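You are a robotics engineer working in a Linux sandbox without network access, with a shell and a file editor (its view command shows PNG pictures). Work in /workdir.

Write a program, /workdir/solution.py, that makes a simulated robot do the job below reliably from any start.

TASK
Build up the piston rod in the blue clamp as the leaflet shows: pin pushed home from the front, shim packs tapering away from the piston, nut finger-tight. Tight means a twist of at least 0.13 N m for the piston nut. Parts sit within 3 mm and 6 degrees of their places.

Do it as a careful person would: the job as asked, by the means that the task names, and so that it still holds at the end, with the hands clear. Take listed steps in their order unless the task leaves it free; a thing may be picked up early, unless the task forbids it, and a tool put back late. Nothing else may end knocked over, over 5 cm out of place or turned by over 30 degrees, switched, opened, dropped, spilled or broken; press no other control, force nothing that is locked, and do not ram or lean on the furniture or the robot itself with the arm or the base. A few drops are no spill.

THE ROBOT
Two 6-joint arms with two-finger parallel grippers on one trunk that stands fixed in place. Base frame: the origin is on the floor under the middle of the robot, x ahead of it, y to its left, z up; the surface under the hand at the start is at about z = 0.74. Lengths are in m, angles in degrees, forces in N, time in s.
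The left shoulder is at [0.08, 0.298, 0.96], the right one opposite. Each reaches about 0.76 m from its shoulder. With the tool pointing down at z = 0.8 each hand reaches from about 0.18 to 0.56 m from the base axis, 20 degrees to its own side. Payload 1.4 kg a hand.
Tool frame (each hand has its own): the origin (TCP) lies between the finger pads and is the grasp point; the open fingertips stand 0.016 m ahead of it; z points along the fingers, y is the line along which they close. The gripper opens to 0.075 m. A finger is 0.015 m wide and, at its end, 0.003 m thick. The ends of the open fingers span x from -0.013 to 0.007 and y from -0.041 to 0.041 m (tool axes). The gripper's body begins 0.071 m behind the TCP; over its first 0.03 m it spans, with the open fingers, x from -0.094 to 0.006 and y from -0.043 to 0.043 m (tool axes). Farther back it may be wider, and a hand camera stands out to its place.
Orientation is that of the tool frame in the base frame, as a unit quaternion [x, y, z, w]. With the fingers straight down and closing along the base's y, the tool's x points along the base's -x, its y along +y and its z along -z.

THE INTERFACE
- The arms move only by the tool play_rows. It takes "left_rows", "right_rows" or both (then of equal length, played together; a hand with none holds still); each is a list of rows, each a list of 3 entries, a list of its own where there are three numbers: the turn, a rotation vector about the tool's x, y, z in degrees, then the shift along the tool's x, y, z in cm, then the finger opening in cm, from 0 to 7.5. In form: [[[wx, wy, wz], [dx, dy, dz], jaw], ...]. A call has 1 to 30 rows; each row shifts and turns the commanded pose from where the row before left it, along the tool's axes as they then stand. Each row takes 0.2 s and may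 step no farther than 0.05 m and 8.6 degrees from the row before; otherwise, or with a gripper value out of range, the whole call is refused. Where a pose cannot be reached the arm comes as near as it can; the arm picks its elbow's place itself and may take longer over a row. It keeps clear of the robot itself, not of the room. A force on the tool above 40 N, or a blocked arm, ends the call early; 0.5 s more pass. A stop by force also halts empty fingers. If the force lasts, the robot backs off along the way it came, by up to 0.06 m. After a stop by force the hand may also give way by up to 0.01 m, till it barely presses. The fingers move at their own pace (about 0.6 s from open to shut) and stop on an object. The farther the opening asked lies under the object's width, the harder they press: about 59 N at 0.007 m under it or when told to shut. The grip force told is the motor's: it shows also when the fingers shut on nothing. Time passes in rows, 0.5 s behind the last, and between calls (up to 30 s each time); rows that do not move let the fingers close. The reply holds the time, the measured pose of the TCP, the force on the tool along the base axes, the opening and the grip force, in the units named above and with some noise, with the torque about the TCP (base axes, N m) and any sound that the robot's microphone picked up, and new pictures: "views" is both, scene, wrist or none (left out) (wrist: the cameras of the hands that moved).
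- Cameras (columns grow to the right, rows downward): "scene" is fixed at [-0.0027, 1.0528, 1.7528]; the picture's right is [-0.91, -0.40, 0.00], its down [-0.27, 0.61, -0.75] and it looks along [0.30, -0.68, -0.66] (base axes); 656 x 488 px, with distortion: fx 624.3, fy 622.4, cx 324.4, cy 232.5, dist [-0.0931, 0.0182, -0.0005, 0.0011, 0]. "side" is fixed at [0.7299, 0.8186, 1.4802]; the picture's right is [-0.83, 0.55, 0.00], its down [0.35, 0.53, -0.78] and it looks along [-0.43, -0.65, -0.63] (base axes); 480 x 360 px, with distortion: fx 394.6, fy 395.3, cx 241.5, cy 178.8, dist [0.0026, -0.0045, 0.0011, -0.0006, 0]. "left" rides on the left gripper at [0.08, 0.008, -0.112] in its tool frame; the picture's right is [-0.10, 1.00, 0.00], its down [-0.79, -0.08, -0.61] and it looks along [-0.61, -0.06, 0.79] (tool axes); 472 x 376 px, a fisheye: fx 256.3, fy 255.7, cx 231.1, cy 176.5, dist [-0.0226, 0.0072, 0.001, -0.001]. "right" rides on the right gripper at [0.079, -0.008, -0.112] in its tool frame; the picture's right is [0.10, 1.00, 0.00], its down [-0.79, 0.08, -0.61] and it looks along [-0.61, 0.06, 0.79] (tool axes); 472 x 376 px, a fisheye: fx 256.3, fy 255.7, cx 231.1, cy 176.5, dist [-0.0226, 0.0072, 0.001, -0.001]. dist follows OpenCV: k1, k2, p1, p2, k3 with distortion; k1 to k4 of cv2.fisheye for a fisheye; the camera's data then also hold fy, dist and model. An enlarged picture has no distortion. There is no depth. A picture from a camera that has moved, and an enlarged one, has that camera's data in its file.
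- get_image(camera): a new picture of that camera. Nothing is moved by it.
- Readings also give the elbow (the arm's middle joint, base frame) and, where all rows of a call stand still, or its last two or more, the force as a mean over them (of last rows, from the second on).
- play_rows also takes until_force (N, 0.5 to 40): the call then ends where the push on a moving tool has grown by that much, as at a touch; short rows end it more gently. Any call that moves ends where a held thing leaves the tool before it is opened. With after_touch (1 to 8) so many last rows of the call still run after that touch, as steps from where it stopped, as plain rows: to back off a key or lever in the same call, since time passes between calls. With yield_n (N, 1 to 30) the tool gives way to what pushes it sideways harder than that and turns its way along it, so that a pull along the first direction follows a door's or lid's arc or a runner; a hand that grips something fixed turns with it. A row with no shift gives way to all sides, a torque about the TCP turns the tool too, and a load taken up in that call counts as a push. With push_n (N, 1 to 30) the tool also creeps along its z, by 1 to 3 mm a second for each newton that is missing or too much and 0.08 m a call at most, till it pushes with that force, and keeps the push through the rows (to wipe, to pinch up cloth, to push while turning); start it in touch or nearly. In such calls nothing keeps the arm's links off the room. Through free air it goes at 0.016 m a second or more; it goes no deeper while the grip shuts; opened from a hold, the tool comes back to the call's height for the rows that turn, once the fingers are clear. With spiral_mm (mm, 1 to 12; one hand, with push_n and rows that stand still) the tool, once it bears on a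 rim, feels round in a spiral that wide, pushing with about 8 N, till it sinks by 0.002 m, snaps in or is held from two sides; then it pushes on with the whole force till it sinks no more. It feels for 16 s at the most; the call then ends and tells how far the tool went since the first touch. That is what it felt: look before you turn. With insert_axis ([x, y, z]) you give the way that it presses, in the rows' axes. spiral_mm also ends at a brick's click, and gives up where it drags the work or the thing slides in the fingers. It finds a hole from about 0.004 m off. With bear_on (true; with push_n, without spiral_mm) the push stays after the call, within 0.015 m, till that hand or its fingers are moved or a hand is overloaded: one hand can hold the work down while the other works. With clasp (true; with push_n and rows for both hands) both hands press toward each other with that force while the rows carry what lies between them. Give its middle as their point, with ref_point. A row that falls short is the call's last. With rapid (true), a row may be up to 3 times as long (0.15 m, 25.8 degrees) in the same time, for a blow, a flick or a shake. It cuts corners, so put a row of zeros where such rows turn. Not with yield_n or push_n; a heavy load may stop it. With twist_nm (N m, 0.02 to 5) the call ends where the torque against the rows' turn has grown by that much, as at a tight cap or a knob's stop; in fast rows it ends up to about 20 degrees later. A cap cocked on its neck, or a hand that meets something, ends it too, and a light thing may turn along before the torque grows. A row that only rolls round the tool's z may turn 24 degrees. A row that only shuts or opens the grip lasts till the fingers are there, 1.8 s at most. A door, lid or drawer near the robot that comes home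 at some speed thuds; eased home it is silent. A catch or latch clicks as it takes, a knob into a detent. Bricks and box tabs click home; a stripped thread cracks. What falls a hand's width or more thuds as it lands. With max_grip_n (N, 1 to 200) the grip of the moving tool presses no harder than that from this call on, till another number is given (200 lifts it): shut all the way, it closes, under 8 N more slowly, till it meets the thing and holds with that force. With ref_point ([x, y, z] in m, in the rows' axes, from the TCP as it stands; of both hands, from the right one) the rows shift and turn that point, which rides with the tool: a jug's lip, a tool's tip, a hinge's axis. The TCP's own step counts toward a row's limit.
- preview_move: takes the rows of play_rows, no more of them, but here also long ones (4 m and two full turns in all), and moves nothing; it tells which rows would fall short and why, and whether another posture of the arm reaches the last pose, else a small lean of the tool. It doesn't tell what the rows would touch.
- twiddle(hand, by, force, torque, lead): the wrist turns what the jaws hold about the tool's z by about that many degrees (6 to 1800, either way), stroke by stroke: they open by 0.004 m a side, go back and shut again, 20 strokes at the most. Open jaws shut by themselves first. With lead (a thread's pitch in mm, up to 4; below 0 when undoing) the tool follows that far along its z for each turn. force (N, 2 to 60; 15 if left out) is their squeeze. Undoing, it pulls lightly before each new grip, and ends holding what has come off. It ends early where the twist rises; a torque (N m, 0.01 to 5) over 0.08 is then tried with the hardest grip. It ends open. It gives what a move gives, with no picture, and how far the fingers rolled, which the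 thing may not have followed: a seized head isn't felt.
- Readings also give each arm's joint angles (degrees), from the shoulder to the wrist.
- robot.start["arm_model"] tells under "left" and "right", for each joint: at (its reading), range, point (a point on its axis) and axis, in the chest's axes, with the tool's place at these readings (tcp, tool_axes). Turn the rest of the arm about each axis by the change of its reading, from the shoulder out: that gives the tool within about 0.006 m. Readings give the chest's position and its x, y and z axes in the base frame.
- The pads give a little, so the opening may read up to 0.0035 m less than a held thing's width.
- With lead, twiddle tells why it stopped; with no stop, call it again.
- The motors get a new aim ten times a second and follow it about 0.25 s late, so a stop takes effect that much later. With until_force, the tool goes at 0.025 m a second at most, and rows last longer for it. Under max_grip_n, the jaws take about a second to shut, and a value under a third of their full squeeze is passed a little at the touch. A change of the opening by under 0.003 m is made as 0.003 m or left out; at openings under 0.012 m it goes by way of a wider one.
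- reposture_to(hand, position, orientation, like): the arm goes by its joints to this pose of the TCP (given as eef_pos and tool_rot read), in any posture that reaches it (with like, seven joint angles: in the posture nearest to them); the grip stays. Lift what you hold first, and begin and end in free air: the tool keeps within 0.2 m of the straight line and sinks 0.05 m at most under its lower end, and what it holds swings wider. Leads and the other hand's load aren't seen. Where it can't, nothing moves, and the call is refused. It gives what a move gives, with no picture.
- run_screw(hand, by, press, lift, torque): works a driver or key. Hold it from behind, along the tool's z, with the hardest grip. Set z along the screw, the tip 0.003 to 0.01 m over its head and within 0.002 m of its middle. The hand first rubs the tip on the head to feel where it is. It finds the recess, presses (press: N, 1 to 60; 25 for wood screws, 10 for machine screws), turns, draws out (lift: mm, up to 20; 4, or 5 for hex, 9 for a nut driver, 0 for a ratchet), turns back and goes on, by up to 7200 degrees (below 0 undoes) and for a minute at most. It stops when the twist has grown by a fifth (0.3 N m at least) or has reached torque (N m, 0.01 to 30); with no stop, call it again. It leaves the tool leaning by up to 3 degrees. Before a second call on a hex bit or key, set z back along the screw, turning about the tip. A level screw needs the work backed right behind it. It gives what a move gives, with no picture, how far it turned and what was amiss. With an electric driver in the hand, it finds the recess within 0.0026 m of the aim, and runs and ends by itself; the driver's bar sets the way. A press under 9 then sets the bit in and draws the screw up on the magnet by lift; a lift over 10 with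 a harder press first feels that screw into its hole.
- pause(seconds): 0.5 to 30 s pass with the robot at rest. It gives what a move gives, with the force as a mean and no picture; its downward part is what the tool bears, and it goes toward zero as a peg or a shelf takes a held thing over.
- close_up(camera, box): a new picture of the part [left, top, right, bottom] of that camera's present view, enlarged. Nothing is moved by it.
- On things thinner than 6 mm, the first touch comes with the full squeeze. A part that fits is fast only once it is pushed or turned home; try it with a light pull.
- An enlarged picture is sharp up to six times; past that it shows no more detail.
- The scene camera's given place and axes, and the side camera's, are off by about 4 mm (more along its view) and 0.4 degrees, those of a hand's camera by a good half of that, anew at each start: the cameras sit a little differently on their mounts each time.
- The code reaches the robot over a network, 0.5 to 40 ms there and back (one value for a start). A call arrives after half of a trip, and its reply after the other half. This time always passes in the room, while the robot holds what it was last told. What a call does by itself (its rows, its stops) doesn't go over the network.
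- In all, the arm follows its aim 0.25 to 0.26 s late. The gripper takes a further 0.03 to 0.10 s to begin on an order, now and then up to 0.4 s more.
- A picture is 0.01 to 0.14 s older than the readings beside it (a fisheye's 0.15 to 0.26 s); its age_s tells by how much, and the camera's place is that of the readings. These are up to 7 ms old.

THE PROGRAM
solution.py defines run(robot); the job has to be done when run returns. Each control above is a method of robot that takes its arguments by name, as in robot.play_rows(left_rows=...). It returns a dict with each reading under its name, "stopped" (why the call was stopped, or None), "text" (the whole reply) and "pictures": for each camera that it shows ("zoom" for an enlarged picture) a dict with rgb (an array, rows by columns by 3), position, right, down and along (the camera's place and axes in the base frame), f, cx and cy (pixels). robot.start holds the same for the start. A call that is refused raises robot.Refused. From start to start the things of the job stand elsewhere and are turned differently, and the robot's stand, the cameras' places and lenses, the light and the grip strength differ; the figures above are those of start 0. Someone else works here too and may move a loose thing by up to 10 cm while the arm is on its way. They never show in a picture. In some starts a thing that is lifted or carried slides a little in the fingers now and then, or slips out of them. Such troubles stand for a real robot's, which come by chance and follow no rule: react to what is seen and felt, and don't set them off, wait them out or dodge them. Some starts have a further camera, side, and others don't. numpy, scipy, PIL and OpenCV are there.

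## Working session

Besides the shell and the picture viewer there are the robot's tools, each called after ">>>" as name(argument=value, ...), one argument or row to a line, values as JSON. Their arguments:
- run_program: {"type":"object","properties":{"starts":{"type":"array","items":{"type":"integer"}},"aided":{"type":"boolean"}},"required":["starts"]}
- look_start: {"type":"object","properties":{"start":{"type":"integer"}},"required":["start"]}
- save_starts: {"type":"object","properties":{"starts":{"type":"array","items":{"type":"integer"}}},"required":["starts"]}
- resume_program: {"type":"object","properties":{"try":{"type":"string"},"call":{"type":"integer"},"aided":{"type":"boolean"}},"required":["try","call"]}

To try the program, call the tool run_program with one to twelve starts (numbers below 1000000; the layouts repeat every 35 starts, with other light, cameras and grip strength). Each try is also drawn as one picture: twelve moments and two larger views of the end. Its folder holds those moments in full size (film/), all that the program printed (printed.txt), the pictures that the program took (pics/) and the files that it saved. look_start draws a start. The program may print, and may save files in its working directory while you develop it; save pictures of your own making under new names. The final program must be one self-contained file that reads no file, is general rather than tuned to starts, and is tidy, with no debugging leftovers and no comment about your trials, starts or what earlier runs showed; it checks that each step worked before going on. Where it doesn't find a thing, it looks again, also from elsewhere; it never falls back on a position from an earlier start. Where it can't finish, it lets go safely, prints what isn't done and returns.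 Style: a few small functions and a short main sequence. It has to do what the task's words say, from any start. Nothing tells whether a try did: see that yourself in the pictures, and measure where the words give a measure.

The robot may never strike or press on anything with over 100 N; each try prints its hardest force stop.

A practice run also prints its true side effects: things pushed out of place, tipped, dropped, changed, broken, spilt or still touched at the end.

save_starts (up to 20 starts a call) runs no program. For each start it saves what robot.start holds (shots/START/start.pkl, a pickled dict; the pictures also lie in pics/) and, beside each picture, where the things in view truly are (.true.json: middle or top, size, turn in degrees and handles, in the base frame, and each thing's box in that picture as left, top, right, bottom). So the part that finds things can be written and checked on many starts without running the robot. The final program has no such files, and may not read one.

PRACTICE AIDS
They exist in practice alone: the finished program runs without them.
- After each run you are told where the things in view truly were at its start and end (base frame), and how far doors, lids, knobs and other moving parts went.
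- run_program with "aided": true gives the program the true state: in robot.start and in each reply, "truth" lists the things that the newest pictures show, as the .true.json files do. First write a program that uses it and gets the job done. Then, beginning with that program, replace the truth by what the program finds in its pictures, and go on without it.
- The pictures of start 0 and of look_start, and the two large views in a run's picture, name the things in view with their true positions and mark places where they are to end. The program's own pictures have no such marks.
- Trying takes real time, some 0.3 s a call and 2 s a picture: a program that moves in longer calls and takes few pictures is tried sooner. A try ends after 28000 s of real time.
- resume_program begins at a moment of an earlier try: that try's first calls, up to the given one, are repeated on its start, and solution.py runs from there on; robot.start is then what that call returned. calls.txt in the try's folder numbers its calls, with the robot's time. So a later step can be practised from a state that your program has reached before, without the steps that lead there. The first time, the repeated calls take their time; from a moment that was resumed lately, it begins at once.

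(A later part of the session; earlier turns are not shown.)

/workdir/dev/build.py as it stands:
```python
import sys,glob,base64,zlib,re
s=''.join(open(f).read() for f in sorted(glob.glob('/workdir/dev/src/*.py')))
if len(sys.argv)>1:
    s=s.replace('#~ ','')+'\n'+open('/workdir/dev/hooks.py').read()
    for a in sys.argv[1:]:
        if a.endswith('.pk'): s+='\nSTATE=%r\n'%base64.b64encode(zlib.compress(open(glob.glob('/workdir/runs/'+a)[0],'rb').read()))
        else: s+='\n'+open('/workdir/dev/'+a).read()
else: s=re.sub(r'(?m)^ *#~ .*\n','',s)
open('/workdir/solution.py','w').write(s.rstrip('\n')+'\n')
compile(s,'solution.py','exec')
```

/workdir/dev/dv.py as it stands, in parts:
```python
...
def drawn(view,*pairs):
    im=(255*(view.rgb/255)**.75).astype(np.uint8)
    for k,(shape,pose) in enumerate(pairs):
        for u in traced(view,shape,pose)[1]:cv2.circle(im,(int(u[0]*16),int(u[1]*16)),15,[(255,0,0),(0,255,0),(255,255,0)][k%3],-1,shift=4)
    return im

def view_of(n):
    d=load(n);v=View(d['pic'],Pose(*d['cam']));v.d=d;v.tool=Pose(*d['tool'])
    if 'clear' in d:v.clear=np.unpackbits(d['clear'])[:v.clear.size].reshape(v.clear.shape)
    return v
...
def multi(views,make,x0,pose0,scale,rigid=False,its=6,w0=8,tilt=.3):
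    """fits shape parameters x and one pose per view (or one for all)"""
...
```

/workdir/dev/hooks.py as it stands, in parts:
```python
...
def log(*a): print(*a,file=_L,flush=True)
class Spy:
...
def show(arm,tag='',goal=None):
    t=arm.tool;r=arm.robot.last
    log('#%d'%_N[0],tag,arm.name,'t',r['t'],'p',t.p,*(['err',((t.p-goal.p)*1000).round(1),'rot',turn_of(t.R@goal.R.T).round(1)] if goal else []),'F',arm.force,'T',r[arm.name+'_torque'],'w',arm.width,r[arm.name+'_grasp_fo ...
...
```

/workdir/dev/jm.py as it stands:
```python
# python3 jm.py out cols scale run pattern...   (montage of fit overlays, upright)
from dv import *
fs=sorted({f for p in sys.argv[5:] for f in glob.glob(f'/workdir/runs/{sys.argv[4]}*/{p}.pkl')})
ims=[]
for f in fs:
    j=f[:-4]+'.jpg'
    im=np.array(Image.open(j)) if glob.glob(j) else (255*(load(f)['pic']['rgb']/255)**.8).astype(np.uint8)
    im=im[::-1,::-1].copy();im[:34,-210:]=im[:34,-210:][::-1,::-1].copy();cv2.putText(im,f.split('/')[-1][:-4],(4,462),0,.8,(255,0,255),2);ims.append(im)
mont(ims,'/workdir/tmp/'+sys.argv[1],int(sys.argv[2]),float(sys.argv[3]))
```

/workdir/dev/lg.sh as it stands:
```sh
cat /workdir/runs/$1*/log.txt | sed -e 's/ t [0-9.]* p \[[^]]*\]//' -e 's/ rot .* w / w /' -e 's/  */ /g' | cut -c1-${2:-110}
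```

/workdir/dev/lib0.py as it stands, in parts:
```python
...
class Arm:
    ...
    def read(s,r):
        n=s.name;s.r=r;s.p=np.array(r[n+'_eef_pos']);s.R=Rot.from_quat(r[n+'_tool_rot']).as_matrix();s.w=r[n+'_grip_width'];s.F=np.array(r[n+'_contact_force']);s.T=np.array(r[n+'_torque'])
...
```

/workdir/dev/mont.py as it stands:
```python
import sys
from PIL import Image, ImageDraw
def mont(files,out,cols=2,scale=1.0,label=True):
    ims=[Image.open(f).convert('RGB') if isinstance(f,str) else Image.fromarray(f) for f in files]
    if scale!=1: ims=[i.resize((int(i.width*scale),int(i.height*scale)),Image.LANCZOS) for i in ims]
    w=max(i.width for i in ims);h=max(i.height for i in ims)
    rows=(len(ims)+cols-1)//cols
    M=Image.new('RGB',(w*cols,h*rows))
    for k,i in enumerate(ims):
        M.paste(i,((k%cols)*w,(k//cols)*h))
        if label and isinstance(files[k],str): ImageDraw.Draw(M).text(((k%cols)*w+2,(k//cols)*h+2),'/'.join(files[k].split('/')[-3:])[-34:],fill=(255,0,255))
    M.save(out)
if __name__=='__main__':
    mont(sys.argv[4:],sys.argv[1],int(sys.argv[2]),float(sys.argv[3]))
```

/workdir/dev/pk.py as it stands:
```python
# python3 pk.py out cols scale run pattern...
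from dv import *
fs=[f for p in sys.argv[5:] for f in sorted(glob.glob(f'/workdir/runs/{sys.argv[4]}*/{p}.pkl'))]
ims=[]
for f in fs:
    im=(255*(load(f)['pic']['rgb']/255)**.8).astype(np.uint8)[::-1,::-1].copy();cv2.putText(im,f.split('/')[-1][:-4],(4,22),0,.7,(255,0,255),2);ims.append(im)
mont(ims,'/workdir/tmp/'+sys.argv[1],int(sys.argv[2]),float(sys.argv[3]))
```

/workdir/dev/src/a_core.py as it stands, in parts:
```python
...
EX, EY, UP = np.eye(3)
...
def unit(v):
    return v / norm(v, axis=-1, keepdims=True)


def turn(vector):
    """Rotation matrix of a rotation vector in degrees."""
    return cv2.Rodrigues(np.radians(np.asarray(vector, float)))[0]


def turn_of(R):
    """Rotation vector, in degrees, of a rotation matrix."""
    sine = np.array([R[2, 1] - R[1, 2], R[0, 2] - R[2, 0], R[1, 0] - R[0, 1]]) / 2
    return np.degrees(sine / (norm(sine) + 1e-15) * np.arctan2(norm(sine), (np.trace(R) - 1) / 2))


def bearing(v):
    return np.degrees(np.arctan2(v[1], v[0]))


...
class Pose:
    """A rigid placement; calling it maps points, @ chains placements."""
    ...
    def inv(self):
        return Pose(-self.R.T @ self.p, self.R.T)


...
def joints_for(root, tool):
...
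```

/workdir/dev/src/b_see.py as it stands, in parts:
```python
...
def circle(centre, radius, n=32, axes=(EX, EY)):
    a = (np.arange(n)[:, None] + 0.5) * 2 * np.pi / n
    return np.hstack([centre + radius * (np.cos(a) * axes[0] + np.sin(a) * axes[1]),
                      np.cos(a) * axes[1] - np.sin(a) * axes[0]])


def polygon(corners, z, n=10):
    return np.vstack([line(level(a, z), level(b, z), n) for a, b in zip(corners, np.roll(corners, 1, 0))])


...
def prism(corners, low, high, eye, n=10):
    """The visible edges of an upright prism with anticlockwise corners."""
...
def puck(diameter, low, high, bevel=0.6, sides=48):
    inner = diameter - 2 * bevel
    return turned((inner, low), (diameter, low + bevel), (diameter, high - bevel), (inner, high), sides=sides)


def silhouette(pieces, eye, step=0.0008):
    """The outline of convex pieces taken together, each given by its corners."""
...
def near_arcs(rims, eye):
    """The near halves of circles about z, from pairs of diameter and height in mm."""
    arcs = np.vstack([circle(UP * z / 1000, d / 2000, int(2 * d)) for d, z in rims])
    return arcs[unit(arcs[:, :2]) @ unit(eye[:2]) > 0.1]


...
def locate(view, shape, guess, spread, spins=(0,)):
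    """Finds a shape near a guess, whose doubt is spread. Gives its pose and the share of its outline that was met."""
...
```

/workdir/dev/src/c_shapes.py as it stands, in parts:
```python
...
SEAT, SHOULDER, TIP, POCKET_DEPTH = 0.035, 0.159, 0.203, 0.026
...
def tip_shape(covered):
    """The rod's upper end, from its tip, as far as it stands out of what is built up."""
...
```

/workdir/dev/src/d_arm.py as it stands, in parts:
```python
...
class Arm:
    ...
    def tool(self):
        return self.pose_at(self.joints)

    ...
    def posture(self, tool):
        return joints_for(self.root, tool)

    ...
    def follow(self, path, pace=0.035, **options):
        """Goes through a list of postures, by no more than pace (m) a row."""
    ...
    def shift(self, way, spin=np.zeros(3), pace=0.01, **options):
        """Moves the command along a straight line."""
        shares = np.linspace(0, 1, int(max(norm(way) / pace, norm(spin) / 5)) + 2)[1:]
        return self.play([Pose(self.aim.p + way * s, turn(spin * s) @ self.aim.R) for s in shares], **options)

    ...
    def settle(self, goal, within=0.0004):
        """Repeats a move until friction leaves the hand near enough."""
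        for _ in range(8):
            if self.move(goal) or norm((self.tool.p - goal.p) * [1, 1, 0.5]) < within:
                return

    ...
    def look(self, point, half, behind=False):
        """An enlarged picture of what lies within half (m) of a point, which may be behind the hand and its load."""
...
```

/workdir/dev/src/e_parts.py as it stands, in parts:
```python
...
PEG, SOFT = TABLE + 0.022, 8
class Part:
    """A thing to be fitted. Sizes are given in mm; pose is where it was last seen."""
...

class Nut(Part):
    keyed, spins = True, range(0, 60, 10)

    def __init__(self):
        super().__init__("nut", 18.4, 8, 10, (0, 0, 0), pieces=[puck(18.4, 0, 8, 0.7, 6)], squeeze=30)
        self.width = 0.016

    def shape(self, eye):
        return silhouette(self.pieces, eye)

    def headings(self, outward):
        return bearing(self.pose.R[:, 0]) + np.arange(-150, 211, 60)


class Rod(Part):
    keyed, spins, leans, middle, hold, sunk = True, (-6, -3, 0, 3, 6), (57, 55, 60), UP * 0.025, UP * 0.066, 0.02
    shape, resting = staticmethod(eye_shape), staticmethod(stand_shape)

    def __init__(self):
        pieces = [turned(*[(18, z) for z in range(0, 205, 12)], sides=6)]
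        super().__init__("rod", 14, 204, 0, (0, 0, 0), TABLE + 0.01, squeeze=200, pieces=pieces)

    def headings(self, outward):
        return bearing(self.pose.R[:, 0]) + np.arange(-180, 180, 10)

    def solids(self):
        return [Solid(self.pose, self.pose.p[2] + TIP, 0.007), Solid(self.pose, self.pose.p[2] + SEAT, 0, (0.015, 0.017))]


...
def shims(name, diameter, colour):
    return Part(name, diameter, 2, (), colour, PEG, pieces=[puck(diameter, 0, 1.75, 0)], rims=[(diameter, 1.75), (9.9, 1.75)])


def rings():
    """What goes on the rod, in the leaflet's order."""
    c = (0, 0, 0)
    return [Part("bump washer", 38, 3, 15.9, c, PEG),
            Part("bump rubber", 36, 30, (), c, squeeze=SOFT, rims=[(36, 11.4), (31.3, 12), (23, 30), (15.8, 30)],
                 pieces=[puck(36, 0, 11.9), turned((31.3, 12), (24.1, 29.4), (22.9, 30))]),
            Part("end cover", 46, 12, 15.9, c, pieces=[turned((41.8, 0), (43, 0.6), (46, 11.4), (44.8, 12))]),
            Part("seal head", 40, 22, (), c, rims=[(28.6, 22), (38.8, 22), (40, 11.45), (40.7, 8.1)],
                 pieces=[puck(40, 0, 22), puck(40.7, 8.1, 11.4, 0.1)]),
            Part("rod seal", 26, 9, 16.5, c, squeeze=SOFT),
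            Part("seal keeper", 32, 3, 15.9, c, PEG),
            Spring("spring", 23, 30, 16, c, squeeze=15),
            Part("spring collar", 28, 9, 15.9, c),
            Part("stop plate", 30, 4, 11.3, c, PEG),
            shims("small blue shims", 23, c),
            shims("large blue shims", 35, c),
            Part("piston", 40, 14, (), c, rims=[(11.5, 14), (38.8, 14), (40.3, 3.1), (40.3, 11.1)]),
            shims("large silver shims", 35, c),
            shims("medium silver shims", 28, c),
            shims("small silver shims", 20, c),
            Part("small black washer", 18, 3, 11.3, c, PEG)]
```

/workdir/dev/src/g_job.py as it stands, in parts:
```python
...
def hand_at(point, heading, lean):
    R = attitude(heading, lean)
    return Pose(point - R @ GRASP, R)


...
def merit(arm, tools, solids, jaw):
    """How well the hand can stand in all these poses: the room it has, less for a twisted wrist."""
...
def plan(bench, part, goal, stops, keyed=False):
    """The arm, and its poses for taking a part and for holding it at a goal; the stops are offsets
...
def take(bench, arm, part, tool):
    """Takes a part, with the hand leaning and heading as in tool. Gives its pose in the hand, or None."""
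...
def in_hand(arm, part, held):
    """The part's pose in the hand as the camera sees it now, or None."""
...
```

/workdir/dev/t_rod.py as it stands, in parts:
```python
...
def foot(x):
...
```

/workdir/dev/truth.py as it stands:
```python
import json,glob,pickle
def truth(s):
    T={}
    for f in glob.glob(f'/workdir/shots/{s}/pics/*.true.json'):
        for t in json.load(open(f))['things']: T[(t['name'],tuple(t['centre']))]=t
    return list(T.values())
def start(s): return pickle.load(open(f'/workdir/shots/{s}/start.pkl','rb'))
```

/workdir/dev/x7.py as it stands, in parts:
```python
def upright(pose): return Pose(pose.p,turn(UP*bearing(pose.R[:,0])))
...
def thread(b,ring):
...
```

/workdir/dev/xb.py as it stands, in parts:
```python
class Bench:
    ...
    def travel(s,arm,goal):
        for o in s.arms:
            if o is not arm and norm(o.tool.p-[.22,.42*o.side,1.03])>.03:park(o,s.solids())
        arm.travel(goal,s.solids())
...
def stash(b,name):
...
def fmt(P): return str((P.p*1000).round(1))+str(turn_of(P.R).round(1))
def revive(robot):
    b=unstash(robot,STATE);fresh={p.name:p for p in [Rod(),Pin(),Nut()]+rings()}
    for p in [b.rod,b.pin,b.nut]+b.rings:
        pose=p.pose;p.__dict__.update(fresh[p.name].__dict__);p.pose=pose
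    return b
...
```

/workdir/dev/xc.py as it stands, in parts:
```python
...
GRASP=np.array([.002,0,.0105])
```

```bash
cd /workdir; cat runs/021_start0/log.txt | sed -e 's/  */ /g; s/\[ /[/g'; tail -8 runs/021_start0/calls.txt | cut -c1-200
```

```text
(0, 0, -20) [-1.4 -0.7 -4.8] 1 [-1.4 -0.2 -5. ] 1 [-1.4 -0.2 -4.9] 3 [-1.4 -0.2 -4.9] 3 [-1.4 -0.2 -4.9] 10 [-1.4 -0.2 -4.8]
(0, 0, 10) [1.1 0.5 3.1] 1 [1.1 0.5 3.2] 1 [1.1 0.5 3.1] 3 [1. 0.4 3.1] 3 [0.8 0.5 2.9] 10 [0.7 0.5 2.7]
(0, 0, -10) [-3.6 0.9 -6.3] 1 [-3.2 0.1 -6.4] 1 [-3.2 0.1 -6.4] 3 [-3.2 0.1 -6.3] 3 [-3.1 0.1 -6.3] 10 [-3.1 0.1 -6.1]
(0, 0, 3) [-2.5 -0.2 -3.1] 1 [-2. -0. -2.7] 1 [-2. -0. -2.7] 3 [-2. -0. -2.7] 3 [-2. -0. -2.7] 10 [-2. -0. -2.7]
(0, 0, -10) [-2.9 -0.8 -4.8] 0.03 [-2.5 -0.8 -3.9] 0.02 [-2.7 -0.8 -3.9] 0.012 [-2.7 -0.8 -3.9] 0 [-2.7 -0.9 -4.1] 0.04 [-3.2 -0.7 -4.4]
(0, 0, 10) [-0.7 1. 2.1] 0.03 [0.4 -0.2 2.2] 0.02 [0.4 -0.1 2.1] 0.012 [0.3 -0.3 2.1] 0 [0.3 -0.2 2. ] 0.04 [0.1 -0.4 1.8]
(0, 0, -10) [-2.5 -0.5 -7. ] 0.03 [-1.4 -0.7 -5.2] 0.02 [-1.8 -0.7 -5.2] 0.012 [-1.5 -0.6 -4.4] 0 [-0.5 -0. -3.7] 0.04 [-0.9 -0.3 -3.9]
(0, 0, 3) [0.2 -0.5 -0.7] 0.03 [0.4 -0.1 -0.5] 0.02 [0.5 0.1 -0.7] 0.012 [0.4 -0. -0.9] 0 [0.2 -0.1 -0.9] 0.04 [0.4 -0. -0.7]
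(0, 0, -10) [-1.7 -0.5 -7.5] 0.02 [-0.5 -0.5 -5.4] 0.04 [-0.9 -0.1 -5.3] 0.02 [-0.8 -0.6 -4.8] 0.04 [-0.4 0.2 -4.4]
(0, 0, 10) [0.6 -0.8 1.2] 0.02 [0.7 -0.8 1.3] 0.04 [0.4 -0.9 1.1] 0.02 [0.2 -0.5 0.3] 0.04 [0.2 -0.6 0.3]
(0, 0, -10) [-2.8 -0.3 -6.4] 0.02 [-2.1 -0.5 -4.5] 0.04 [-2.4 -0.5 -4.5] 0.02 [-1.9 -0.4 -4.1] 0.04 [-1.8 -0.5 -4.3]
(0, 0, 3) [-1.6 -0.9 -1.5] 0.02 [-1.3 -0.4 -1. ] 0.04 [-1.4 -0.5 -1.1] 0.02 [-2.2 -0.4 -1.9] 0.04 [-2.2 -0.4 -1.7]
962 1000.1 s play_rows
963 1001.7 s play_rows
964 1002.6 s play_rows
965 1003.3 s play_rows
966 1004.9 s play_rows
967 1005.8 s play_rows
968 1007.3 s play_rows
969 1008.2 s play_rows
```

```bash
cd /workdir/dev; python3 - <<'E'
from truth import *
import collections
c=collections.Counter()
for s in range(37):
    for t in truth(s): c[(t['name'],tuple(t['size']),tuple(t['foot_top_z']))]+=1
for k,v in sorted(c.items()):print(k,v)
E
cat ../runs/019_start0/log.txt | tail -8 | cut -c1-150; python3 jm.py a.jpg 2 1 019 '90*'
```

```text
('banded piston', (0.04, 0.04, 0.014), (0.74, 0.754)) 37
('bump rubber', (0.036, 0.036, 0.03), (0.74, 0.77)) 37
('bump washer', (0.038, 0.038, 0.003), (0.762, 0.765)) 37
('clamp pin', (0.022, 0.078, 0.022), (0.761, 0.783)) 37
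('end cover', (0.046, 0.046, 0.012), (0.74, 0.752)) 37
('eyed piston rod', (0.024, 0.02, 0.204), (0.75, 0.954)) 37
('large shim pack', (0.035, 0.035, 0.002), (0.762, 0.764)) 74
('medium shim pack', (0.028, 0.028, 0.002), (0.762, 0.764)) 37
('rod seal', (0.026, 0.026, 0.009), (0.74, 0.749)) 37
('seal head', (0.04, 0.04, 0.022), (0.74, 0.762)) 37
('seal keeper', (0.032, 0.032, 0.003), (0.762, 0.765)) 37
('small shim pack', (0.023, 0.023, 0.002), (0.762, 0.764)) 37
('spring collar', (0.028, 0.028, 0.009), (0.74, 0.749)) 37
('stop plate', (0.03, 0.03, 0.004), (0.762, 0.766)) 37
('top-out spring', (0.023, 0.023, 0.03), (0.74, 0.77)) 37
drop 0.0085
seat [ 0.4  0.2 -0.3][-0.1 -0.3  0. ] 0.7375400636240523
STASH ring13 call 899
== small silver shims 0.18500000000000003
right [  9.  44. 104. -13.  -0.   0.] [42. 38. 60. 36. -0.  0.]
sight [-5.1  0.3  0.5][-0.1 -0.1  1.7] 0.83
sight [-0.8 -0.3 -2.2][-0.3 -0.6 -3.8] 0.79
#915 took right t 936.8 p [ 0.5662 -0.2185  0.8087] F [ 0.8  0.5 -1.1] T [0.06, -0.03, 0.01] w 0.038 0.1
```

View /workdir/tmp/a.jpg

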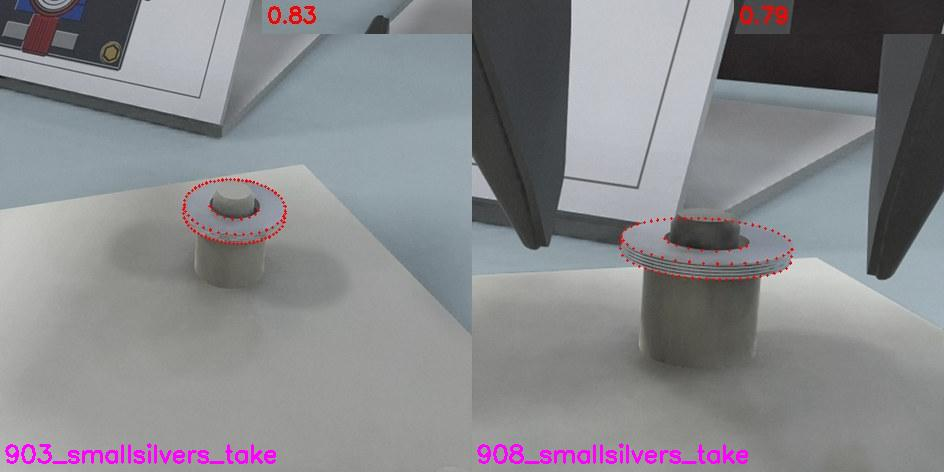

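```bash
cd /workdir/dev; cat > x8.py <<'E'
def run(robot):
    robot=Spy(robot);b=revive(robot)
    tip=b.foot@Pose(UP*TIP)
    for ring in b.rings[14:]+[b.nut]:
        arm,tk,put=plan(b,ring,tip,[UP*.02,UP*-.01]);arm.jaw=.04;TAG[0]=ring.name.replace(' ','')
        b.travel(arm,tk+UP*.04);arm.look(ring.pose(ring.middle),.03)
        arm.settle(tk+UP*.012,.002);arm.look(ring.pose(ring.middle),.03)
        r=robot.get_image(camera=arm.name)
        for t in r.get('truth',[]):
            if min(t['size'])<.01 and max(t['size'])<.03:log(t)
        log(ring.name,ring.pose.p,arm.tool.p,arm.read.p);arm.shift(UP*.03)
E
python3 build.py xc.py xb.py '019*/state_ring13.pk' x8.py
```

```text
(no output)
```

>>> resume_program(
  try="019_start0",
  call=899,
  aided=true,
)

```text
start 0: the program ran to its end; ended at 952 s after 26 calls; force stops 0; side effects: none; picture: runs/022_start0/film.png
truly, at the start (base frame, m): eyed piston rod middle [0.516, 0.453, 0.852], turned -101.0 degrees; clamp pin middle [0.497, 0.355, 0.772], turned -101.0 degrees; bump washer middle [0.486, -0.106, 0.763], turned -54.0 degrees; bump rubber middle [0.287, 0.233, 0.755], turned -47.0 degrees; end cover middle [0.366, 0.159, 0.746], turned 50.0 degrees; seal head middle [0.673, 0.283, 0.751], turned 22.0 degrees; rod seal middle [0.314, 0.071, 0.744], turned -46.0 degrees; seal keeper middle [0.411, -0.249, 0.763], turned -54.0 degrees; top-out spring middle [0.327, 0.471, 0.755], turned 113.0 degrees; spring collar middle [0.311, 0.351, 0.744], turned -98.0 degrees; stop plate middle [0.512, -0.265, 0.764], turned -54.0 degrees; small shim pack middle [0.528, -0.164, 0.763], turned -54.0 degrees; large shim pack middle [0.454, -0.307, 0.763], turned -54.0 degrees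; banded piston middle [0.388, 0.3, 0.747], turned 71.0 degrees; large shim pack middle [0.47, -0.206, 0.763], turned -54.0 degrees; medium shim pack middle [0.369, -0.19, 0.763], turned -54.0 degrees
truly, at the end (base frame, m): eyed piston rod middle [0.48, 0.08, 0.876], turned -90.0 degrees; clamp pin middle [0.468, 0.08, 0.788], turned -90.0 degrees; bump washer middle [0.48, 0.08, 0.811], turned -40.0 degrees; bump rubber middle [0.48, 0.08, 0.828], turned -72.0 degrees; end cover middle [0.48, 0.08, 0.849], turned 48.0 degrees; seal head middle [0.48, 0.08, 0.866], turned 8.0 degrees; seal keeper middle [0.48, 0.08, 0.883], turned -40.0 degrees; top-out spring middle [0.48, 0.079, 0.899], turned 45.0 degrees; spring collar middle [0.48, 0.08, 0.919], turned -177.0 degrees; banded piston middle [0.48, 0.08, 0.949], turned 44.0 degrees; large shim pack middle [0.48, 0.08, 0.957], turned -35.0 degrees; medium shim pack middle [0.48, 0.08, 0.959], turned -23.0 degrees; small shim pack middle [0.57, -0.222, 0.763], turned -54.0 degrees; nut washer middle [0.427, -0.148, 0.764], turned -54.0 degrees; piston nut middle [0.361, 0.371, 0.744], turned 39.0 degrees; rod board middle [0.496, 0.402, 0.755], turned -98.0 degrees
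```

```bash
cd /workdir; cat runs/022_start0/log.txt | cut -c1-250; cd dev; python3 pk.py a.jpg 3 .7 022 '*'
```

```text
{'name': 'rod seal', 'centre': [0.48, 0.08, 0.877], 'size': [0.026, 0.026, 0.009], 'yaw': -31.0, 'tilt': 0, 'foot_top_z': [0.873, 0.882]}
{'name': 'spring collar', 'centre': [0.48, 0.08, 0.919], 'size': [0.028, 0.028, 0.009], 'yaw': -177.0, 'tilt': 0, 'foot_top_z': [0.914, 0.923]}
{'name': 'medium shim pack', 'centre': [0.48, 0.08, 0.959], 'size': [0.028, 0.028, 0.002], 'yaw': -23.0, 'tilt': 0, 'foot_top_z': [0.958, 0.96]}
{'name': 'small shim pack', 'centre': [0.57, -0.222, 0.763], 'size': [0.021, 0.021, 0.002], 'yaw': -54.0, 'tilt': 0, 'foot_top_z': [0.762, 0.764]}
small silver shims [ 0.5776 -0.2169  0.762 ] [ 0.5728 -0.2176  0.7865] [ 0.566  -0.2227  0.7801]
{'name': 'spring collar', 'centre': [0.48, 0.08, 0.919], 'size': [0.028, 0.028, 0.009], 'yaw': -177.0, 'tilt': 0, 'foot_top_z': [0.914, 0.923]}
{'name': 'medium shim pack', 'centre': [0.48, 0.08, 0.959], 'size': [0.028, 0.028, 0.002], 'yaw': -23.0, 'tilt': 0, 'foot_top_z': [0.958, 0.96]}
{'name': 'small shim pack', 'centre': [0.57, -0.222, 0.763], 'size': [0.021, 0.021, 0.002], 'yaw': -54.0, 'tilt': 0, 'foot_top_z': [0.762, 0.764]}
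{'name': 'nut washer', 'centre': [0.427, -0.148, 0.764], 'size': [0.019, 0.019, 0.004], 'yaw': -54.0, 'tilt': 0, 'foot_top_z': [0.762, 0.766]}
{'name': 'piston nut', 'centre': [0.361, 0.371, 0.744], 'size': [0.017, 0.02, 0.009], 'yaw': 39.0, 'tilt': 0, 'foot_top_z': [0.74, 0.749]}
small black washer [ 0.4342 -0.1446  0.762 ] [ 0.431  -0.1404  0.7828] [ 0.4175 -0.1507  0.7858]
{'name': 'spring collar', 'centre': [0.48, 0.08, 0.919], 'size': [0.028, 0.028, 0.009], 'yaw': -177.0, 'tilt': 0, 'foot_top_z': [0.914, 0.923]}
{'name': 'medium shim pack', 'centre': [0.48, 0.08, 0.959], 'size': [0.028, 0.028, 0.002], 'yaw': -23.0, 'tilt': 0, 'foot_top_z': [0.958, 0.96]}
{'name': 'small shim pack', 'centre': [0.57, -0.222, 0.763], 'size': [0.021, 0.021, 0.002], 'yaw': -54.0, 'tilt': 0, 'foot_top_z': [0.762, 0.764]}
{'name': 'nut washer', 'centre': [0.427, -0.148, 0.764], 'size': [0.019, 0.019, 0.004], 'yaw': -54.0, 'tilt': 0, 'foot_top_z': [0.762, 0.766]}
{'name': 'piston nut', 'centre': [0.361, 0.371, 0.744], 'size': [0.017, 0.02, 0.009], 'yaw': 39.0, 'tilt': 0, 'foot_top_z': [0.74, 0.749]}
nut [0.361  0.3736 0.74  ] [0.3565 0.3706 0.7704] [0.3556 0.3635 0.7728]
```

View /workdir/tmp/a.jpg

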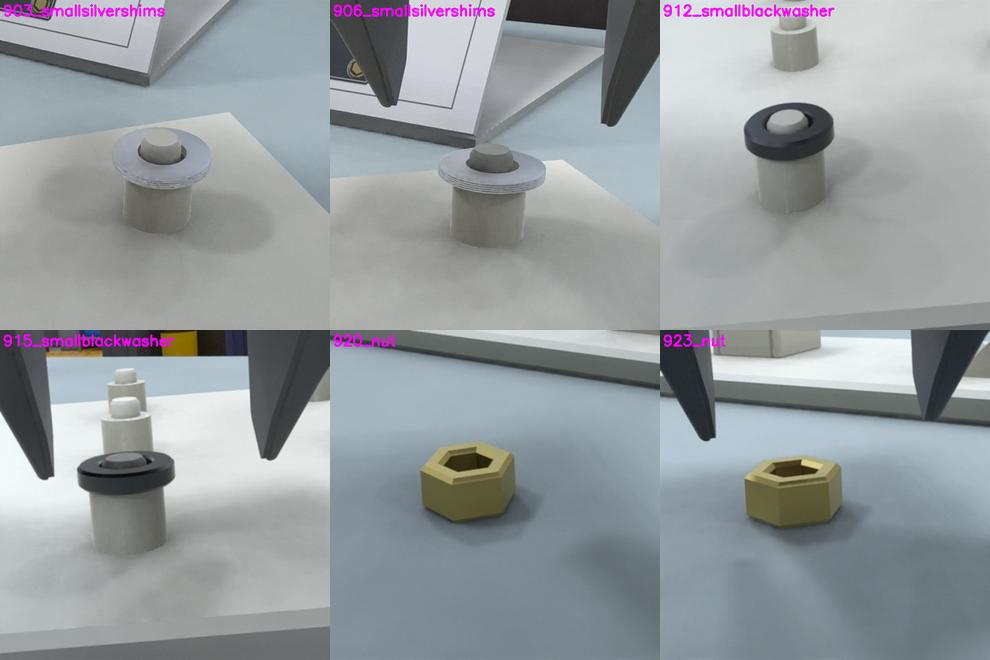

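```bash
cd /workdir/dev
python3 - <<'E'
from dv import *
ims=[]
for n in ('920_nut','923_nut','912_smallblackwasher','915_smallblackwasher'):
    v=view_of('022_start0/'+n);im=(255*(v.rgb/255)**.7).astype(np.uint8)[::-1,::-1]
    c={'920_nut':(195,215),'923_nut':(190,230),'912_smallblackwasher':(185,195),'915_smallblackwasher':(180,205)}[n]
    ims.append(cv2.resize(im[c[1]-70:c[1]+70,c[0]-90:c[0]+90],None,fx=2.7,fy=2.7,interpolation=cv2.INTER_CUBIC))
mont(ims,'/workdir/tmp/a.jpg',2,1)
E
```

```text
(no output)
```

View /workdir/tmp/a.jpg

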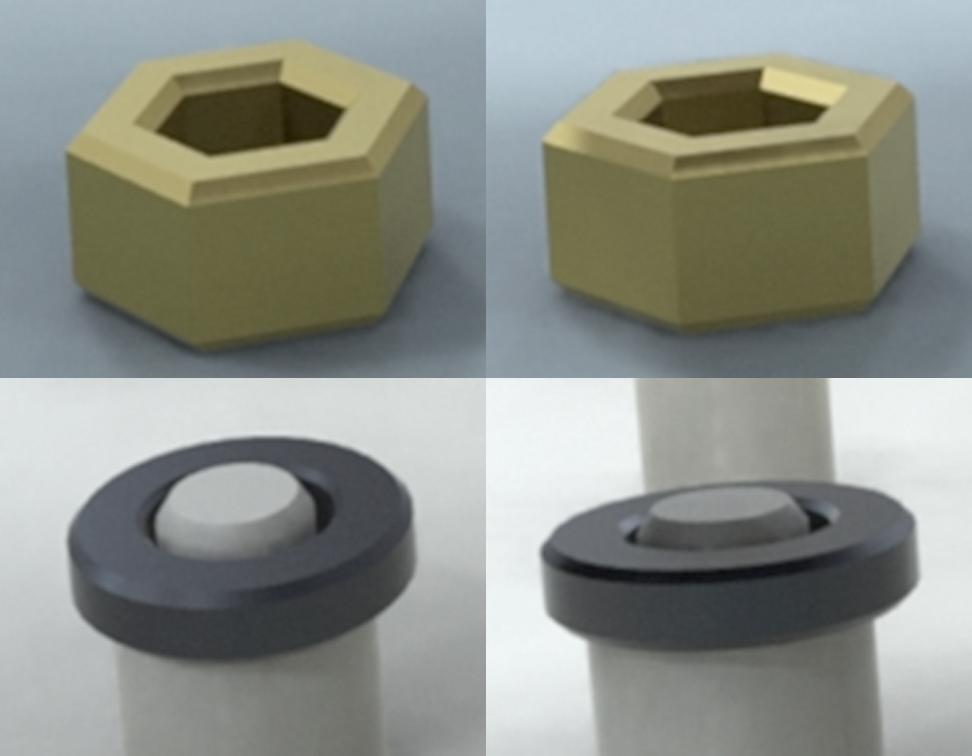

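```bash
cd /workdir/dev; cat > t_nut.py <<'E'
from dv import *
def hexagon(d): return circle(UP*0,d/2000,6)[:,:2]
def make(x):
    h,bv,hole=x
    def shape(eye):
        body=prism(hexagon(19.63),bv/1000,(h-bv)/1000,eye,9)
        far=np.arange(len(body))<54
        body=body[~far|(body[:,:2]@unit(eye[:2])>0)]
        return np.vstack([body,polygon(hexagon(19.63-2*bv/.866),h/1000,8),polygon(hexagon(hole),h/1000,5)])
    return shape
V=[view_of('022_start0/'+n) for n in ('920_nut','923_nut')]
P=[]
for v in V:
    p,sh=locate(v,make([8.6,.7,12]),Pose([.361,.3736,.74]),[.7,.7,8,.006,.006,.003],range(0,60,10));print(p.p,turn_of(p.R),sh);P.append(p)
x,P,e=multi(V,make,[8.6,.7,12],P,[1,.5,1],w0=4,tilt=1);print(x,e,[(p.p,turn_of(p.R)) for p in P])
ims=[drawn(v,(make(x),p))[::-1,::-1][130:320,90:300] for v,p in zip(V,P)]
def make(x):
    h,bv,bore=x
    return lambda eye:np.vstack([silhouette([puck(19,0,h,bv)],eye),near_arcs([(19,h-bv),(19-2*bv,h),(bore,h)],eye)])
V=[view_of('022_start0/'+n) for n in ('912_smallblackwasher','915_smallblackwasher')];P=[]
for v in V:
    p,sh=locate(v,make([4,.6,11.3]),Pose([.4342,-.1446,.762]),[.7,.7,8,.006,.006,.003]);print(p.p,turn_of(p.R),sh);P.append(p)
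x,P,e=multi(V,make,[4,.6,11.3],P,[1,.5,1],w0=4,tilt=1);print(x,e,[(p.p,turn_of(p.R)) for p in P])
ims+=[drawn(v,(make(x),p))[::-1,::-1][110:300,80:290] for v,p in zip(V,P)]
def make(x):
    h,bore=x
    return lambda eye:np.vstack([silhouette([puck(21,0,h,0)],eye),near_arcs([(21,h),(bore,h)],eye)])
V=[view_of(n) for n in ('022_start0/903_smallsilvershims','022_start0/906_smallsilvershims','019_start0/908_smallsilvers_take')];P=[]
for v in V:
    p,sh=locate(v,make([1.75,10.3]),Pose([.5776,-.2169,.762]),[.7,.7,8,.006,.006,.003]);print(p.p,turn_of(p.R),sh);P.append(p)
x,P,e=multi(V,make,[1.75,10.3],P,[1,1],w0=4,tilt=1);print(x,e,[(p.p,turn_of(p.R)) for p in P])
mont(ims,'/workdir/tmp/a.jpg',4,1.2)
E
python3 t_nut.py
```

```text
[0.3618 0.3799 0.7382] [ 0.513  -0.1111 39.874 ] 0.8142216459173894
[0.3616 0.3802 0.7375] [ 0.9589 -0.6127 39.9539] 0.8735055550581585
[ 8.9758  0.8509 12.1636] 0.21513454228407106 [(array([0.3621, 0.3801, 0.7378]), array([ 1.1232, -0.1878, 40.0079])), (array([0.3622, 0.3806, 0.737 ]), array([ 1.1293, -0.3061, 39.8043]))]
[ 0.442  -0.1437  0.7637] [-0.53   -0.092  -0.1144] 0.8999390988006147
[ 0.4419 -0.1438  0.7638] [-0.7903 -0.2618 -0.1196] 0.9329112169259937
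[ 3.9806  0.5844 10.9858] 0.19419470421878093 [(array([ 0.4422, -0.144 ,  0.7635]), array([-0.7521, -0.104 , -5.9739])), (array([ 0.4418, -0.1437,  0.7638]), array([-0.9029, -0.3129, -2.307 ]))]
[ 0.579  -0.216   0.7587] [-0.1514 -0.2824 -0.5346] 0.9429902393816069
[ 0.5788 -0.2164  0.7585] [-0.0825 -0.4185  0.721 ] 0.9317731426993103
[ 0.5784 -0.2165  0.7586] [-0.2982 -0.8196  1.875 ] 0.8598597493495298
[1.7542 9.9194] 0.18917072853542094 [(array([ 0.5791, -0.216 ,  0.7586]), array([-0.2072, -0.3388,  2.2179])), (array([ 0.5789, -0.2163,  0.7585]), array([-0.1196, -0.4856,  0.0832])), (array([ 0.5786, -0.2164,  0.7586]), array([-0.3535, -1.1462,  2.9298]))]
```

View /workdir/tmp/a.jpg

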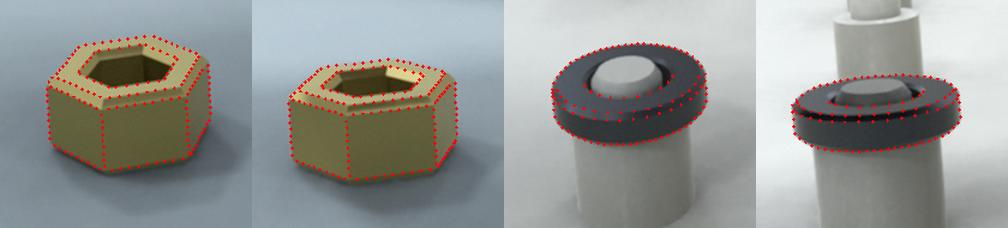

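```bash
cd /workdir/dev; python3 - <<'E'
import re
s=open('src/e_parts.py').read()
a=s.index('class Nut(Part)');b=s.index('class Rod(Part)')
s=s[:a]+'''class Nut(Part):
    keyed, spins = True, range(0, 60, 10)

    def __init__(self):
        super().__init__("nut", 19.6, 9, (), (0, 0, 0), pieces=[puck(19.6, 0, 9, 0.9, 6)])
        self.width = 0.017

    def shape(self, eye):
        corners = circle(np.zeros(3), 0.001, 6)[:, :2]
        flanks = prism(9.8 * corners, 0.00085, 0.00815, eye, 9)
        flanks = flanks[(flanks[:, 2] < 0.008) | (flanks[:, :2] @ eye[:2] > 0)]
        return np.vstack([flanks, polygon(8.83 * corners, 0.009, 8), polygon(6.08 * corners, 0.009, 5)])

    def headings(self, outward):
        return bearing(self.pose.R[:, 0]) + np.arange(-150, 151, 60)


'''+s[b:]
s=s.replace('shims("small silver shims", 20, c)','shims("small silver shims", 21, c)').replace('Part("small black washer", 18, 3, 11.3, c, PEG)','Part("small black washer", 19, 4, 11, c, PEG)')
open('src/e_parts.py','w').write(s)
s=open('x7.py').read()
open('x7.py','w').write(s[:s.index('def run(robot)')])
E
cat > x8.py <<'E'
def run(robot):
    robot=Spy(robot);b=revive(robot)
    for ring in [r for r in b.rings if r in b.loose]:
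        thread(b,ring);stash(b,'ring%d'%b.rings.index(ring))
    nut=b.nut;tip=b.foot@Pose(UP*TIP)
    arm,tk,put=plan(b,nut,tip,[UP*.02,UP*-.012]);log(arm.name,arm.posture(tk).round(),arm.posture(put).round())
    TAG[0]='nut_take';held=take(b,arm,nut,tk);show(arm,'took');b.loose.remove(nut);b.held=held;stash(b,'nut')
    for a in b.arms:
        for lean in range(0,61,5):
            H=[h for h in range(-180,180,5) if merit(a,[hand_at(tip(UP*z),h,lean) for z in (-.003,.02)],b.fixed,.03)>0]
            log(a.name,lean,H[:1],H[-1:],len(H))
E
python3 build.py xc.py xb.py '019*/state_ring13.pk' x7.py x8.py
```

```text
(no output)
```

>>> resume_program(
  try="019_start0",
  call=899,
)

```text
start 0: the program ran to its end; ended at 1033 s after 114 calls; force stops 0; side effects: vr nut is still touched; picture: runs/023_start0/film.png
truly, at the start (base frame, m): eyed piston rod middle [0.516, 0.453, 0.852], turned -101.0 degrees; clamp pin middle [0.497, 0.355, 0.772], turned -101.0 degrees; bump washer middle [0.486, -0.106, 0.763], turned -54.0 degrees; bump rubber middle [0.287, 0.233, 0.755], turned -47.0 degrees; end cover middle [0.366, 0.159, 0.746], turned 50.0 degrees; seal head middle [0.673, 0.283, 0.751], turned 22.0 degrees; rod seal middle [0.314, 0.071, 0.744], turned -46.0 degrees; seal keeper middle [0.411, -0.249, 0.763], turned -54.0 degrees; top-out spring middle [0.327, 0.471, 0.755], turned 113.0 degrees; spring collar middle [0.311, 0.351, 0.744], turned -98.0 degrees; stop plate middle [0.512, -0.265, 0.764], turned -54.0 degrees; small shim pack middle [0.528, -0.164, 0.763], turned -54.0 degrees; large shim pack middle [0.454, -0.307, 0.763], turned -54.0 degrees; banded piston middle [0.388, 0.3, 0.747], turned 71.0 degrees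; large shim pack middle [0.47, -0.206, 0.763], turned -54.0 degrees; medium shim pack middle [0.369, -0.19, 0.763], turned -54.0 degrees
truly, at the end (base frame, m): eyed piston rod middle [0.48, 0.08, 0.876], turned -90.0 degrees; clamp pin middle [0.468, 0.08, 0.788], turned -90.0 degrees; bump washer middle [0.48, 0.08, 0.811], turned -40.0 degrees; bump rubber middle [0.48, 0.08, 0.828], turned -72.0 degrees; end cover middle [0.48, 0.08, 0.849], turned 48.0 degrees; seal head middle [0.48, 0.08, 0.866], turned 8.0 degrees; rod seal middle [0.48, 0.08, 0.877], turned -31.0 degrees; seal keeper middle [0.48, 0.08, 0.883], turned -40.0 degrees; top-out spring middle [0.48, 0.079, 0.899], turned 45.0 degrees; spring collar middle [0.48, 0.08, 0.919], turned -177.0 degrees; stop plate middle [0.48, 0.08, 0.936], turned -16.0 degrees; large shim pack middle [0.48, 0.08, 0.941], turned -12.0 degrees; banded piston middle [0.48, 0.08, 0.949], turned 44.0 degrees; large shim pack middle [0.48, 0.08, 0.957], turned -35.0 degrees; medium shim pack middle [0.48, 0.08, 0.959], turned -23.0 degrees; small shim pack middle [0.48, 0.08, 0.961], turned -21.0 degrees
```

```bash
cd /workdir; sh dev/lg.sh 023; cd dev; python3 jm.py a.jpg 6 .4 023 '*'
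```

```text
== small silver shims 0.18500000000000003
right [ 9. 44. 104. -13. -0. 0.] [42. 38. 60. 36. -0. 0.]
sight [ 1.5 0.6 -3.1][-0.1 -0.3 -1. ] 0.87
sight [-0.4 -0.1 -0.5][-0.3 -0.4 -0.9] 0.89
#920 took right F [ 0.3 0.7 -1.7] T [-0.05, 0.0, -0.01] w 0.02 21.4
in hand [-0.1 0. 0.7][ 0.4 -0.1 0.2] 0.93
tip [ 0.1 -2.6 203.2][ 0. -0. 0.] 0.77
in hand [-0.3 -0. 0.1][0. 0.1 0.1] 0.95
tip [ -0.7 -2.6 203.2][ 0. -0.1 0. ] 0.83
#945 hover right err [-0.8 -0.9 2. ] w 0.02 21.9
#949 slid 0 0 right err [ 0.6 -0.2 -8. ] w 0.02 21.1
left 0.0008753012654080239
#950 low right err [ 0.6 -0. -8.6] w 0.02 20.8
drop 0.0085
seat [ 0.7 0. -0.5][ 0.5 -0.4 -0. ] 0.8793300567417591
STASH ring14 call 954
== small black washer 0.18700000000000003
left [-50. 52. 87. -4. 0. -0.] [-27. 12. 98. 25. -0. -0.]
sight [4.7 6.7 1.4][-0.2 -0.5 -2.2] 0.89
sight [-0.7 -1.1 0.4][-0.1 -0.4 0.9] 0.95
#973 took left F [-0.3 0.4 -0.9] T [-0.05, -0.04, -0.02] w 0.018 21.7
in hand [ 0. -0. 0.4][-0.3 -0.1 0.3] 0.91
tip [ 2.2 3.1 203.7][ 0.1 -0.1 -0. ] 0.96
in hand [-0.5 -0. 0.2][-0.2 -0.1 0.1] 0.92
tip [ 1.7 3.5 203.5][ 0. -0.2 -0. ] 0.89
#992 hover left err [ 0.8 -0.1 2.9] w 0.018 22.1
#994 slid 0 0 left err [ 0.2 -1. -7.3] w 0.018 21.7
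drop 0.0085
seat [ 1.6 -3. -0.6][-0.2 -0.2 0. ] 0.7688317891657811
STASH ring15 call 998
left [ 7. 20. 161. -44. 16. -17.] [-27. 12. 96. 26. -0. -0.]
sight [ 1. 7.1 -2.4][ 0.9 -0.4 39.8] 0.94
sight [-1.7 -1.4 -0.3][ 0.3 0.4 -0.5] 0.95
#1013 took left F [ 0.2 1.1 -1. ] T [0.02, -0.01, 0.01] w 0.0164 21.8
STASH nut call 1013
left 0 [] [] 0
left 5 [] [] 0
left 10 [] [] 0
left 15 [] [] 0
left 20 [-55] [0] 12
left 25 [-75] [20] 20
left 30 [-85] [30] 24
left 35 [-90] [35] 26
left 40 [-90] [40] 27
left 45 [-95] [40] 28
left 50 [-95] [40] 28
left 55 [-95] [40] 28
left 60 [-95] [45] 29
right 0 [] [] 0
right 5 [] [] 0
right 10 [] [] 0
right 15 [] [] 0
right 20 [] [] 0
right 25 [] [] 0
right 30 [] [] 0
right 35 [] [] 0
right 40 [30] [55] 6
right 45 [10] [75] 14
right 50 [0] [85] 18
right 55 [-5] [90] 20
right 60 [-10] [95] 22
```

View /workdir/tmp/a.jpg

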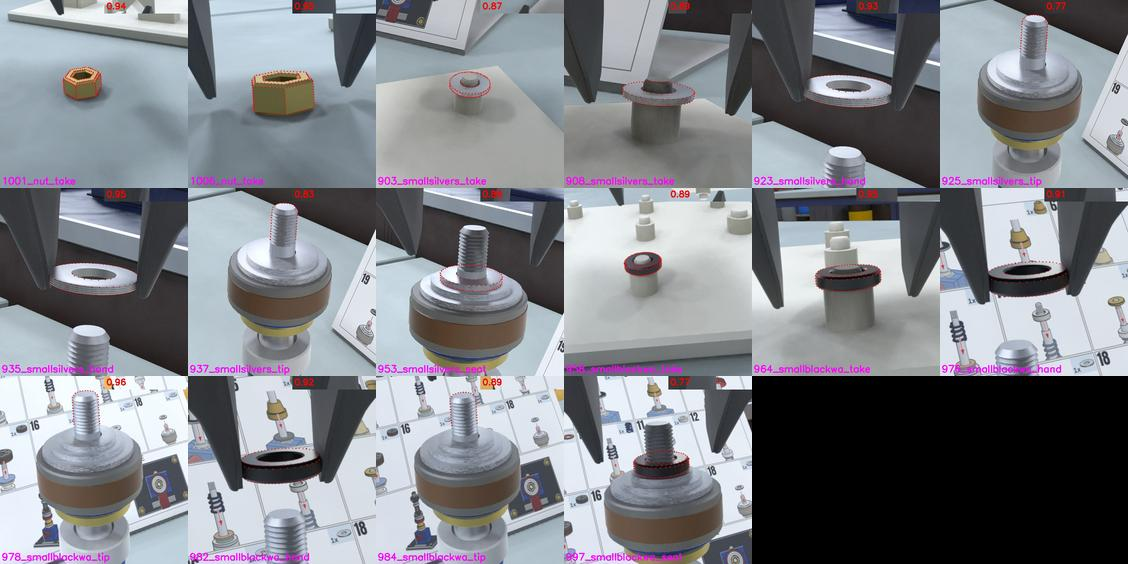

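```bash
cd /workdir/dev
cat > x9.py <<'E'
def swing(arm,degrees,drop=0,**options):
    tool,lead=arm.tool,joints_for(arm.nominal,arm.aim)+arm.offsets-arm.joints
    c=tool(GRASP);path=[]
    for s in np.linspace(0,1,int(abs(degrees)/7)+2)[1:]:
        path.append(arm.posture(Pose(c-UP*drop*s,turn(UP*degrees*s))@(tool+-c))+lead)
    return arm.follow(path,**options)
def run(robot):
    robot=Spy(robot);b=revive(robot);nut=b.nut;arm=b.arms[0];held=b.held;tip=b.tips['left']
    put=hand_at(tip(nut.hold),32,45)
    b.travel(arm,put+UP*.015)
    for gap in (.009,0):
        TAG[0]='nut_hand';h=in_hand(arm,nut,held);held=h or held
        TAG[0]='nut_tip';v=arm.look(tip(UP*-.02),.032,True);T,sh=locate(v,tip_shape(b.top),tip,[.7,.7,1,.003,.003,.002]);log('tip',fmt(b.foot.inv@T),round(sh,2));tip=T
        mouth=Pose(tip.p,upright(arm.tool@held).R)@held.inv
        if gap:arm.settle(mouth+UP*gap,.001)
    def st(tag):
        P=arm.tool@held;r=robot.last
        log('#%d'%_N[0],tag,((P.p-tip.p)*1e3).round(1),'h %.1f'%bearing(arm.tool.R[:,2]),'aim %.1f'%(bearing(arm.aim.R[:,2])-bearing(arm.read.R[:,2])),'lead',((arm.aim.p-arm.read.p)*1e3).round(1),'F',arm.force,'T',r['left_torque'],'w',arm.width)
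    def tr():
        log([t for t in robot.close_up(camera='left',box=[150,60,330,240]).get('truth',[]) if t['name']=='piston nut'])
    arm.settle(mouth+UP*.0035);st('hover');b.held=held;b.tip=tip;stash(b,'nuthover')
    for k in range(5):arm.shift(UP*-.0025);st('down')
    TAG[0]='nut_on';arm.look(tip.p,.025);tr()
    for k in range(4):swing(arm,-30,twist_nm=.3);st('turn')
    arm.look(tip.p,.025);tr()
    for k in range(4):arm.shift(UP*.004);st('pull')
    arm.look(tip.p,.025);tr()
E
python3 build.py xc.py xb.py '023*/state_nut.pk' x7.py x9.py
```

```text
(no output)
```

>>> resume_program(
  try="023_start0",
  call=1013,
  aided=true,
)

```text
start 0: the program ran to its end; ended at 1061 s after 35 calls; force stops 0; side effects: vr nut is still touched; picture: runs/024_start0/film.png
truly, at the start (base frame, m): eyed piston rod middle [0.516, 0.453, 0.852], turned -101.0 degrees; clamp pin middle [0.497, 0.355, 0.772], turned -101.0 degrees; bump washer middle [0.486, -0.106, 0.763], turned -54.0 degrees; bump rubber middle [0.287, 0.233, 0.755], turned -47.0 degrees; end cover middle [0.366, 0.159, 0.746], turned 50.0 degrees; seal head middle [0.673, 0.283, 0.751], turned 22.0 degrees; rod seal middle [0.314, 0.071, 0.744], turned -46.0 degrees; seal keeper middle [0.411, -0.249, 0.763], turned -54.0 degrees; top-out spring middle [0.327, 0.471, 0.755], turned 113.0 degrees; spring collar middle [0.311, 0.351, 0.744], turned -98.0 degrees; stop plate middle [0.512, -0.265, 0.764], turned -54.0 degrees; small shim pack middle [0.528, -0.164, 0.763], turned -54.0 degrees; large shim pack middle [0.454, -0.307, 0.763], turned -54.0 degrees; banded piston middle [0.388, 0.3, 0.747], turned 71.0 degrees; large shim pack middle [0.47, -0.206,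 0.763], turned -54.0 degrees; medium shim pack middle [0.369, -0.19, 0.763], turned -54.0 degrees
truly, at the end (base frame, m): eyed piston rod middle [0.48, 0.081, 0.876], turned -91.0 degrees; clamp pin middle [0.468, 0.08, 0.788], turned -89.0 degrees; bump washer middle [0.48, 0.08, 0.812], turned -41.0 degrees; bump rubber middle [0.48, 0.081, 0.828], turned -73.0 degrees; end cover middle [0.48, 0.081, 0.849], turned 47.0 degrees; seal head middle [0.48, 0.081, 0.866], turned 7.0 degrees; rod seal middle [0.479, 0.081, 0.877], turned -32.0 degrees; seal keeper middle [0.48, 0.081, 0.883], turned -41.0 degrees; top-out spring middle [0.48, 0.081, 0.9], turned 44.0 degrees; spring collar middle [0.48, 0.082, 0.919], turned -178.0 degrees; stop plate middle [0.479, 0.082, 0.936], turned -17.0 degrees; large shim pack middle [0.48, 0.082, 0.941], turned -13.0 degrees; banded piston middle [0.479, 0.082, 0.949], turned 43.0 degrees; large shim pack middle [0.479, 0.082, 0.957], turned -36.0 degrees; medium shim pack middle [0.48, 0.082, 0.959], turned -24.0 degrees; small shim pack middle [0.479, 0.082, 0.961], turned -22.0 degrees
```

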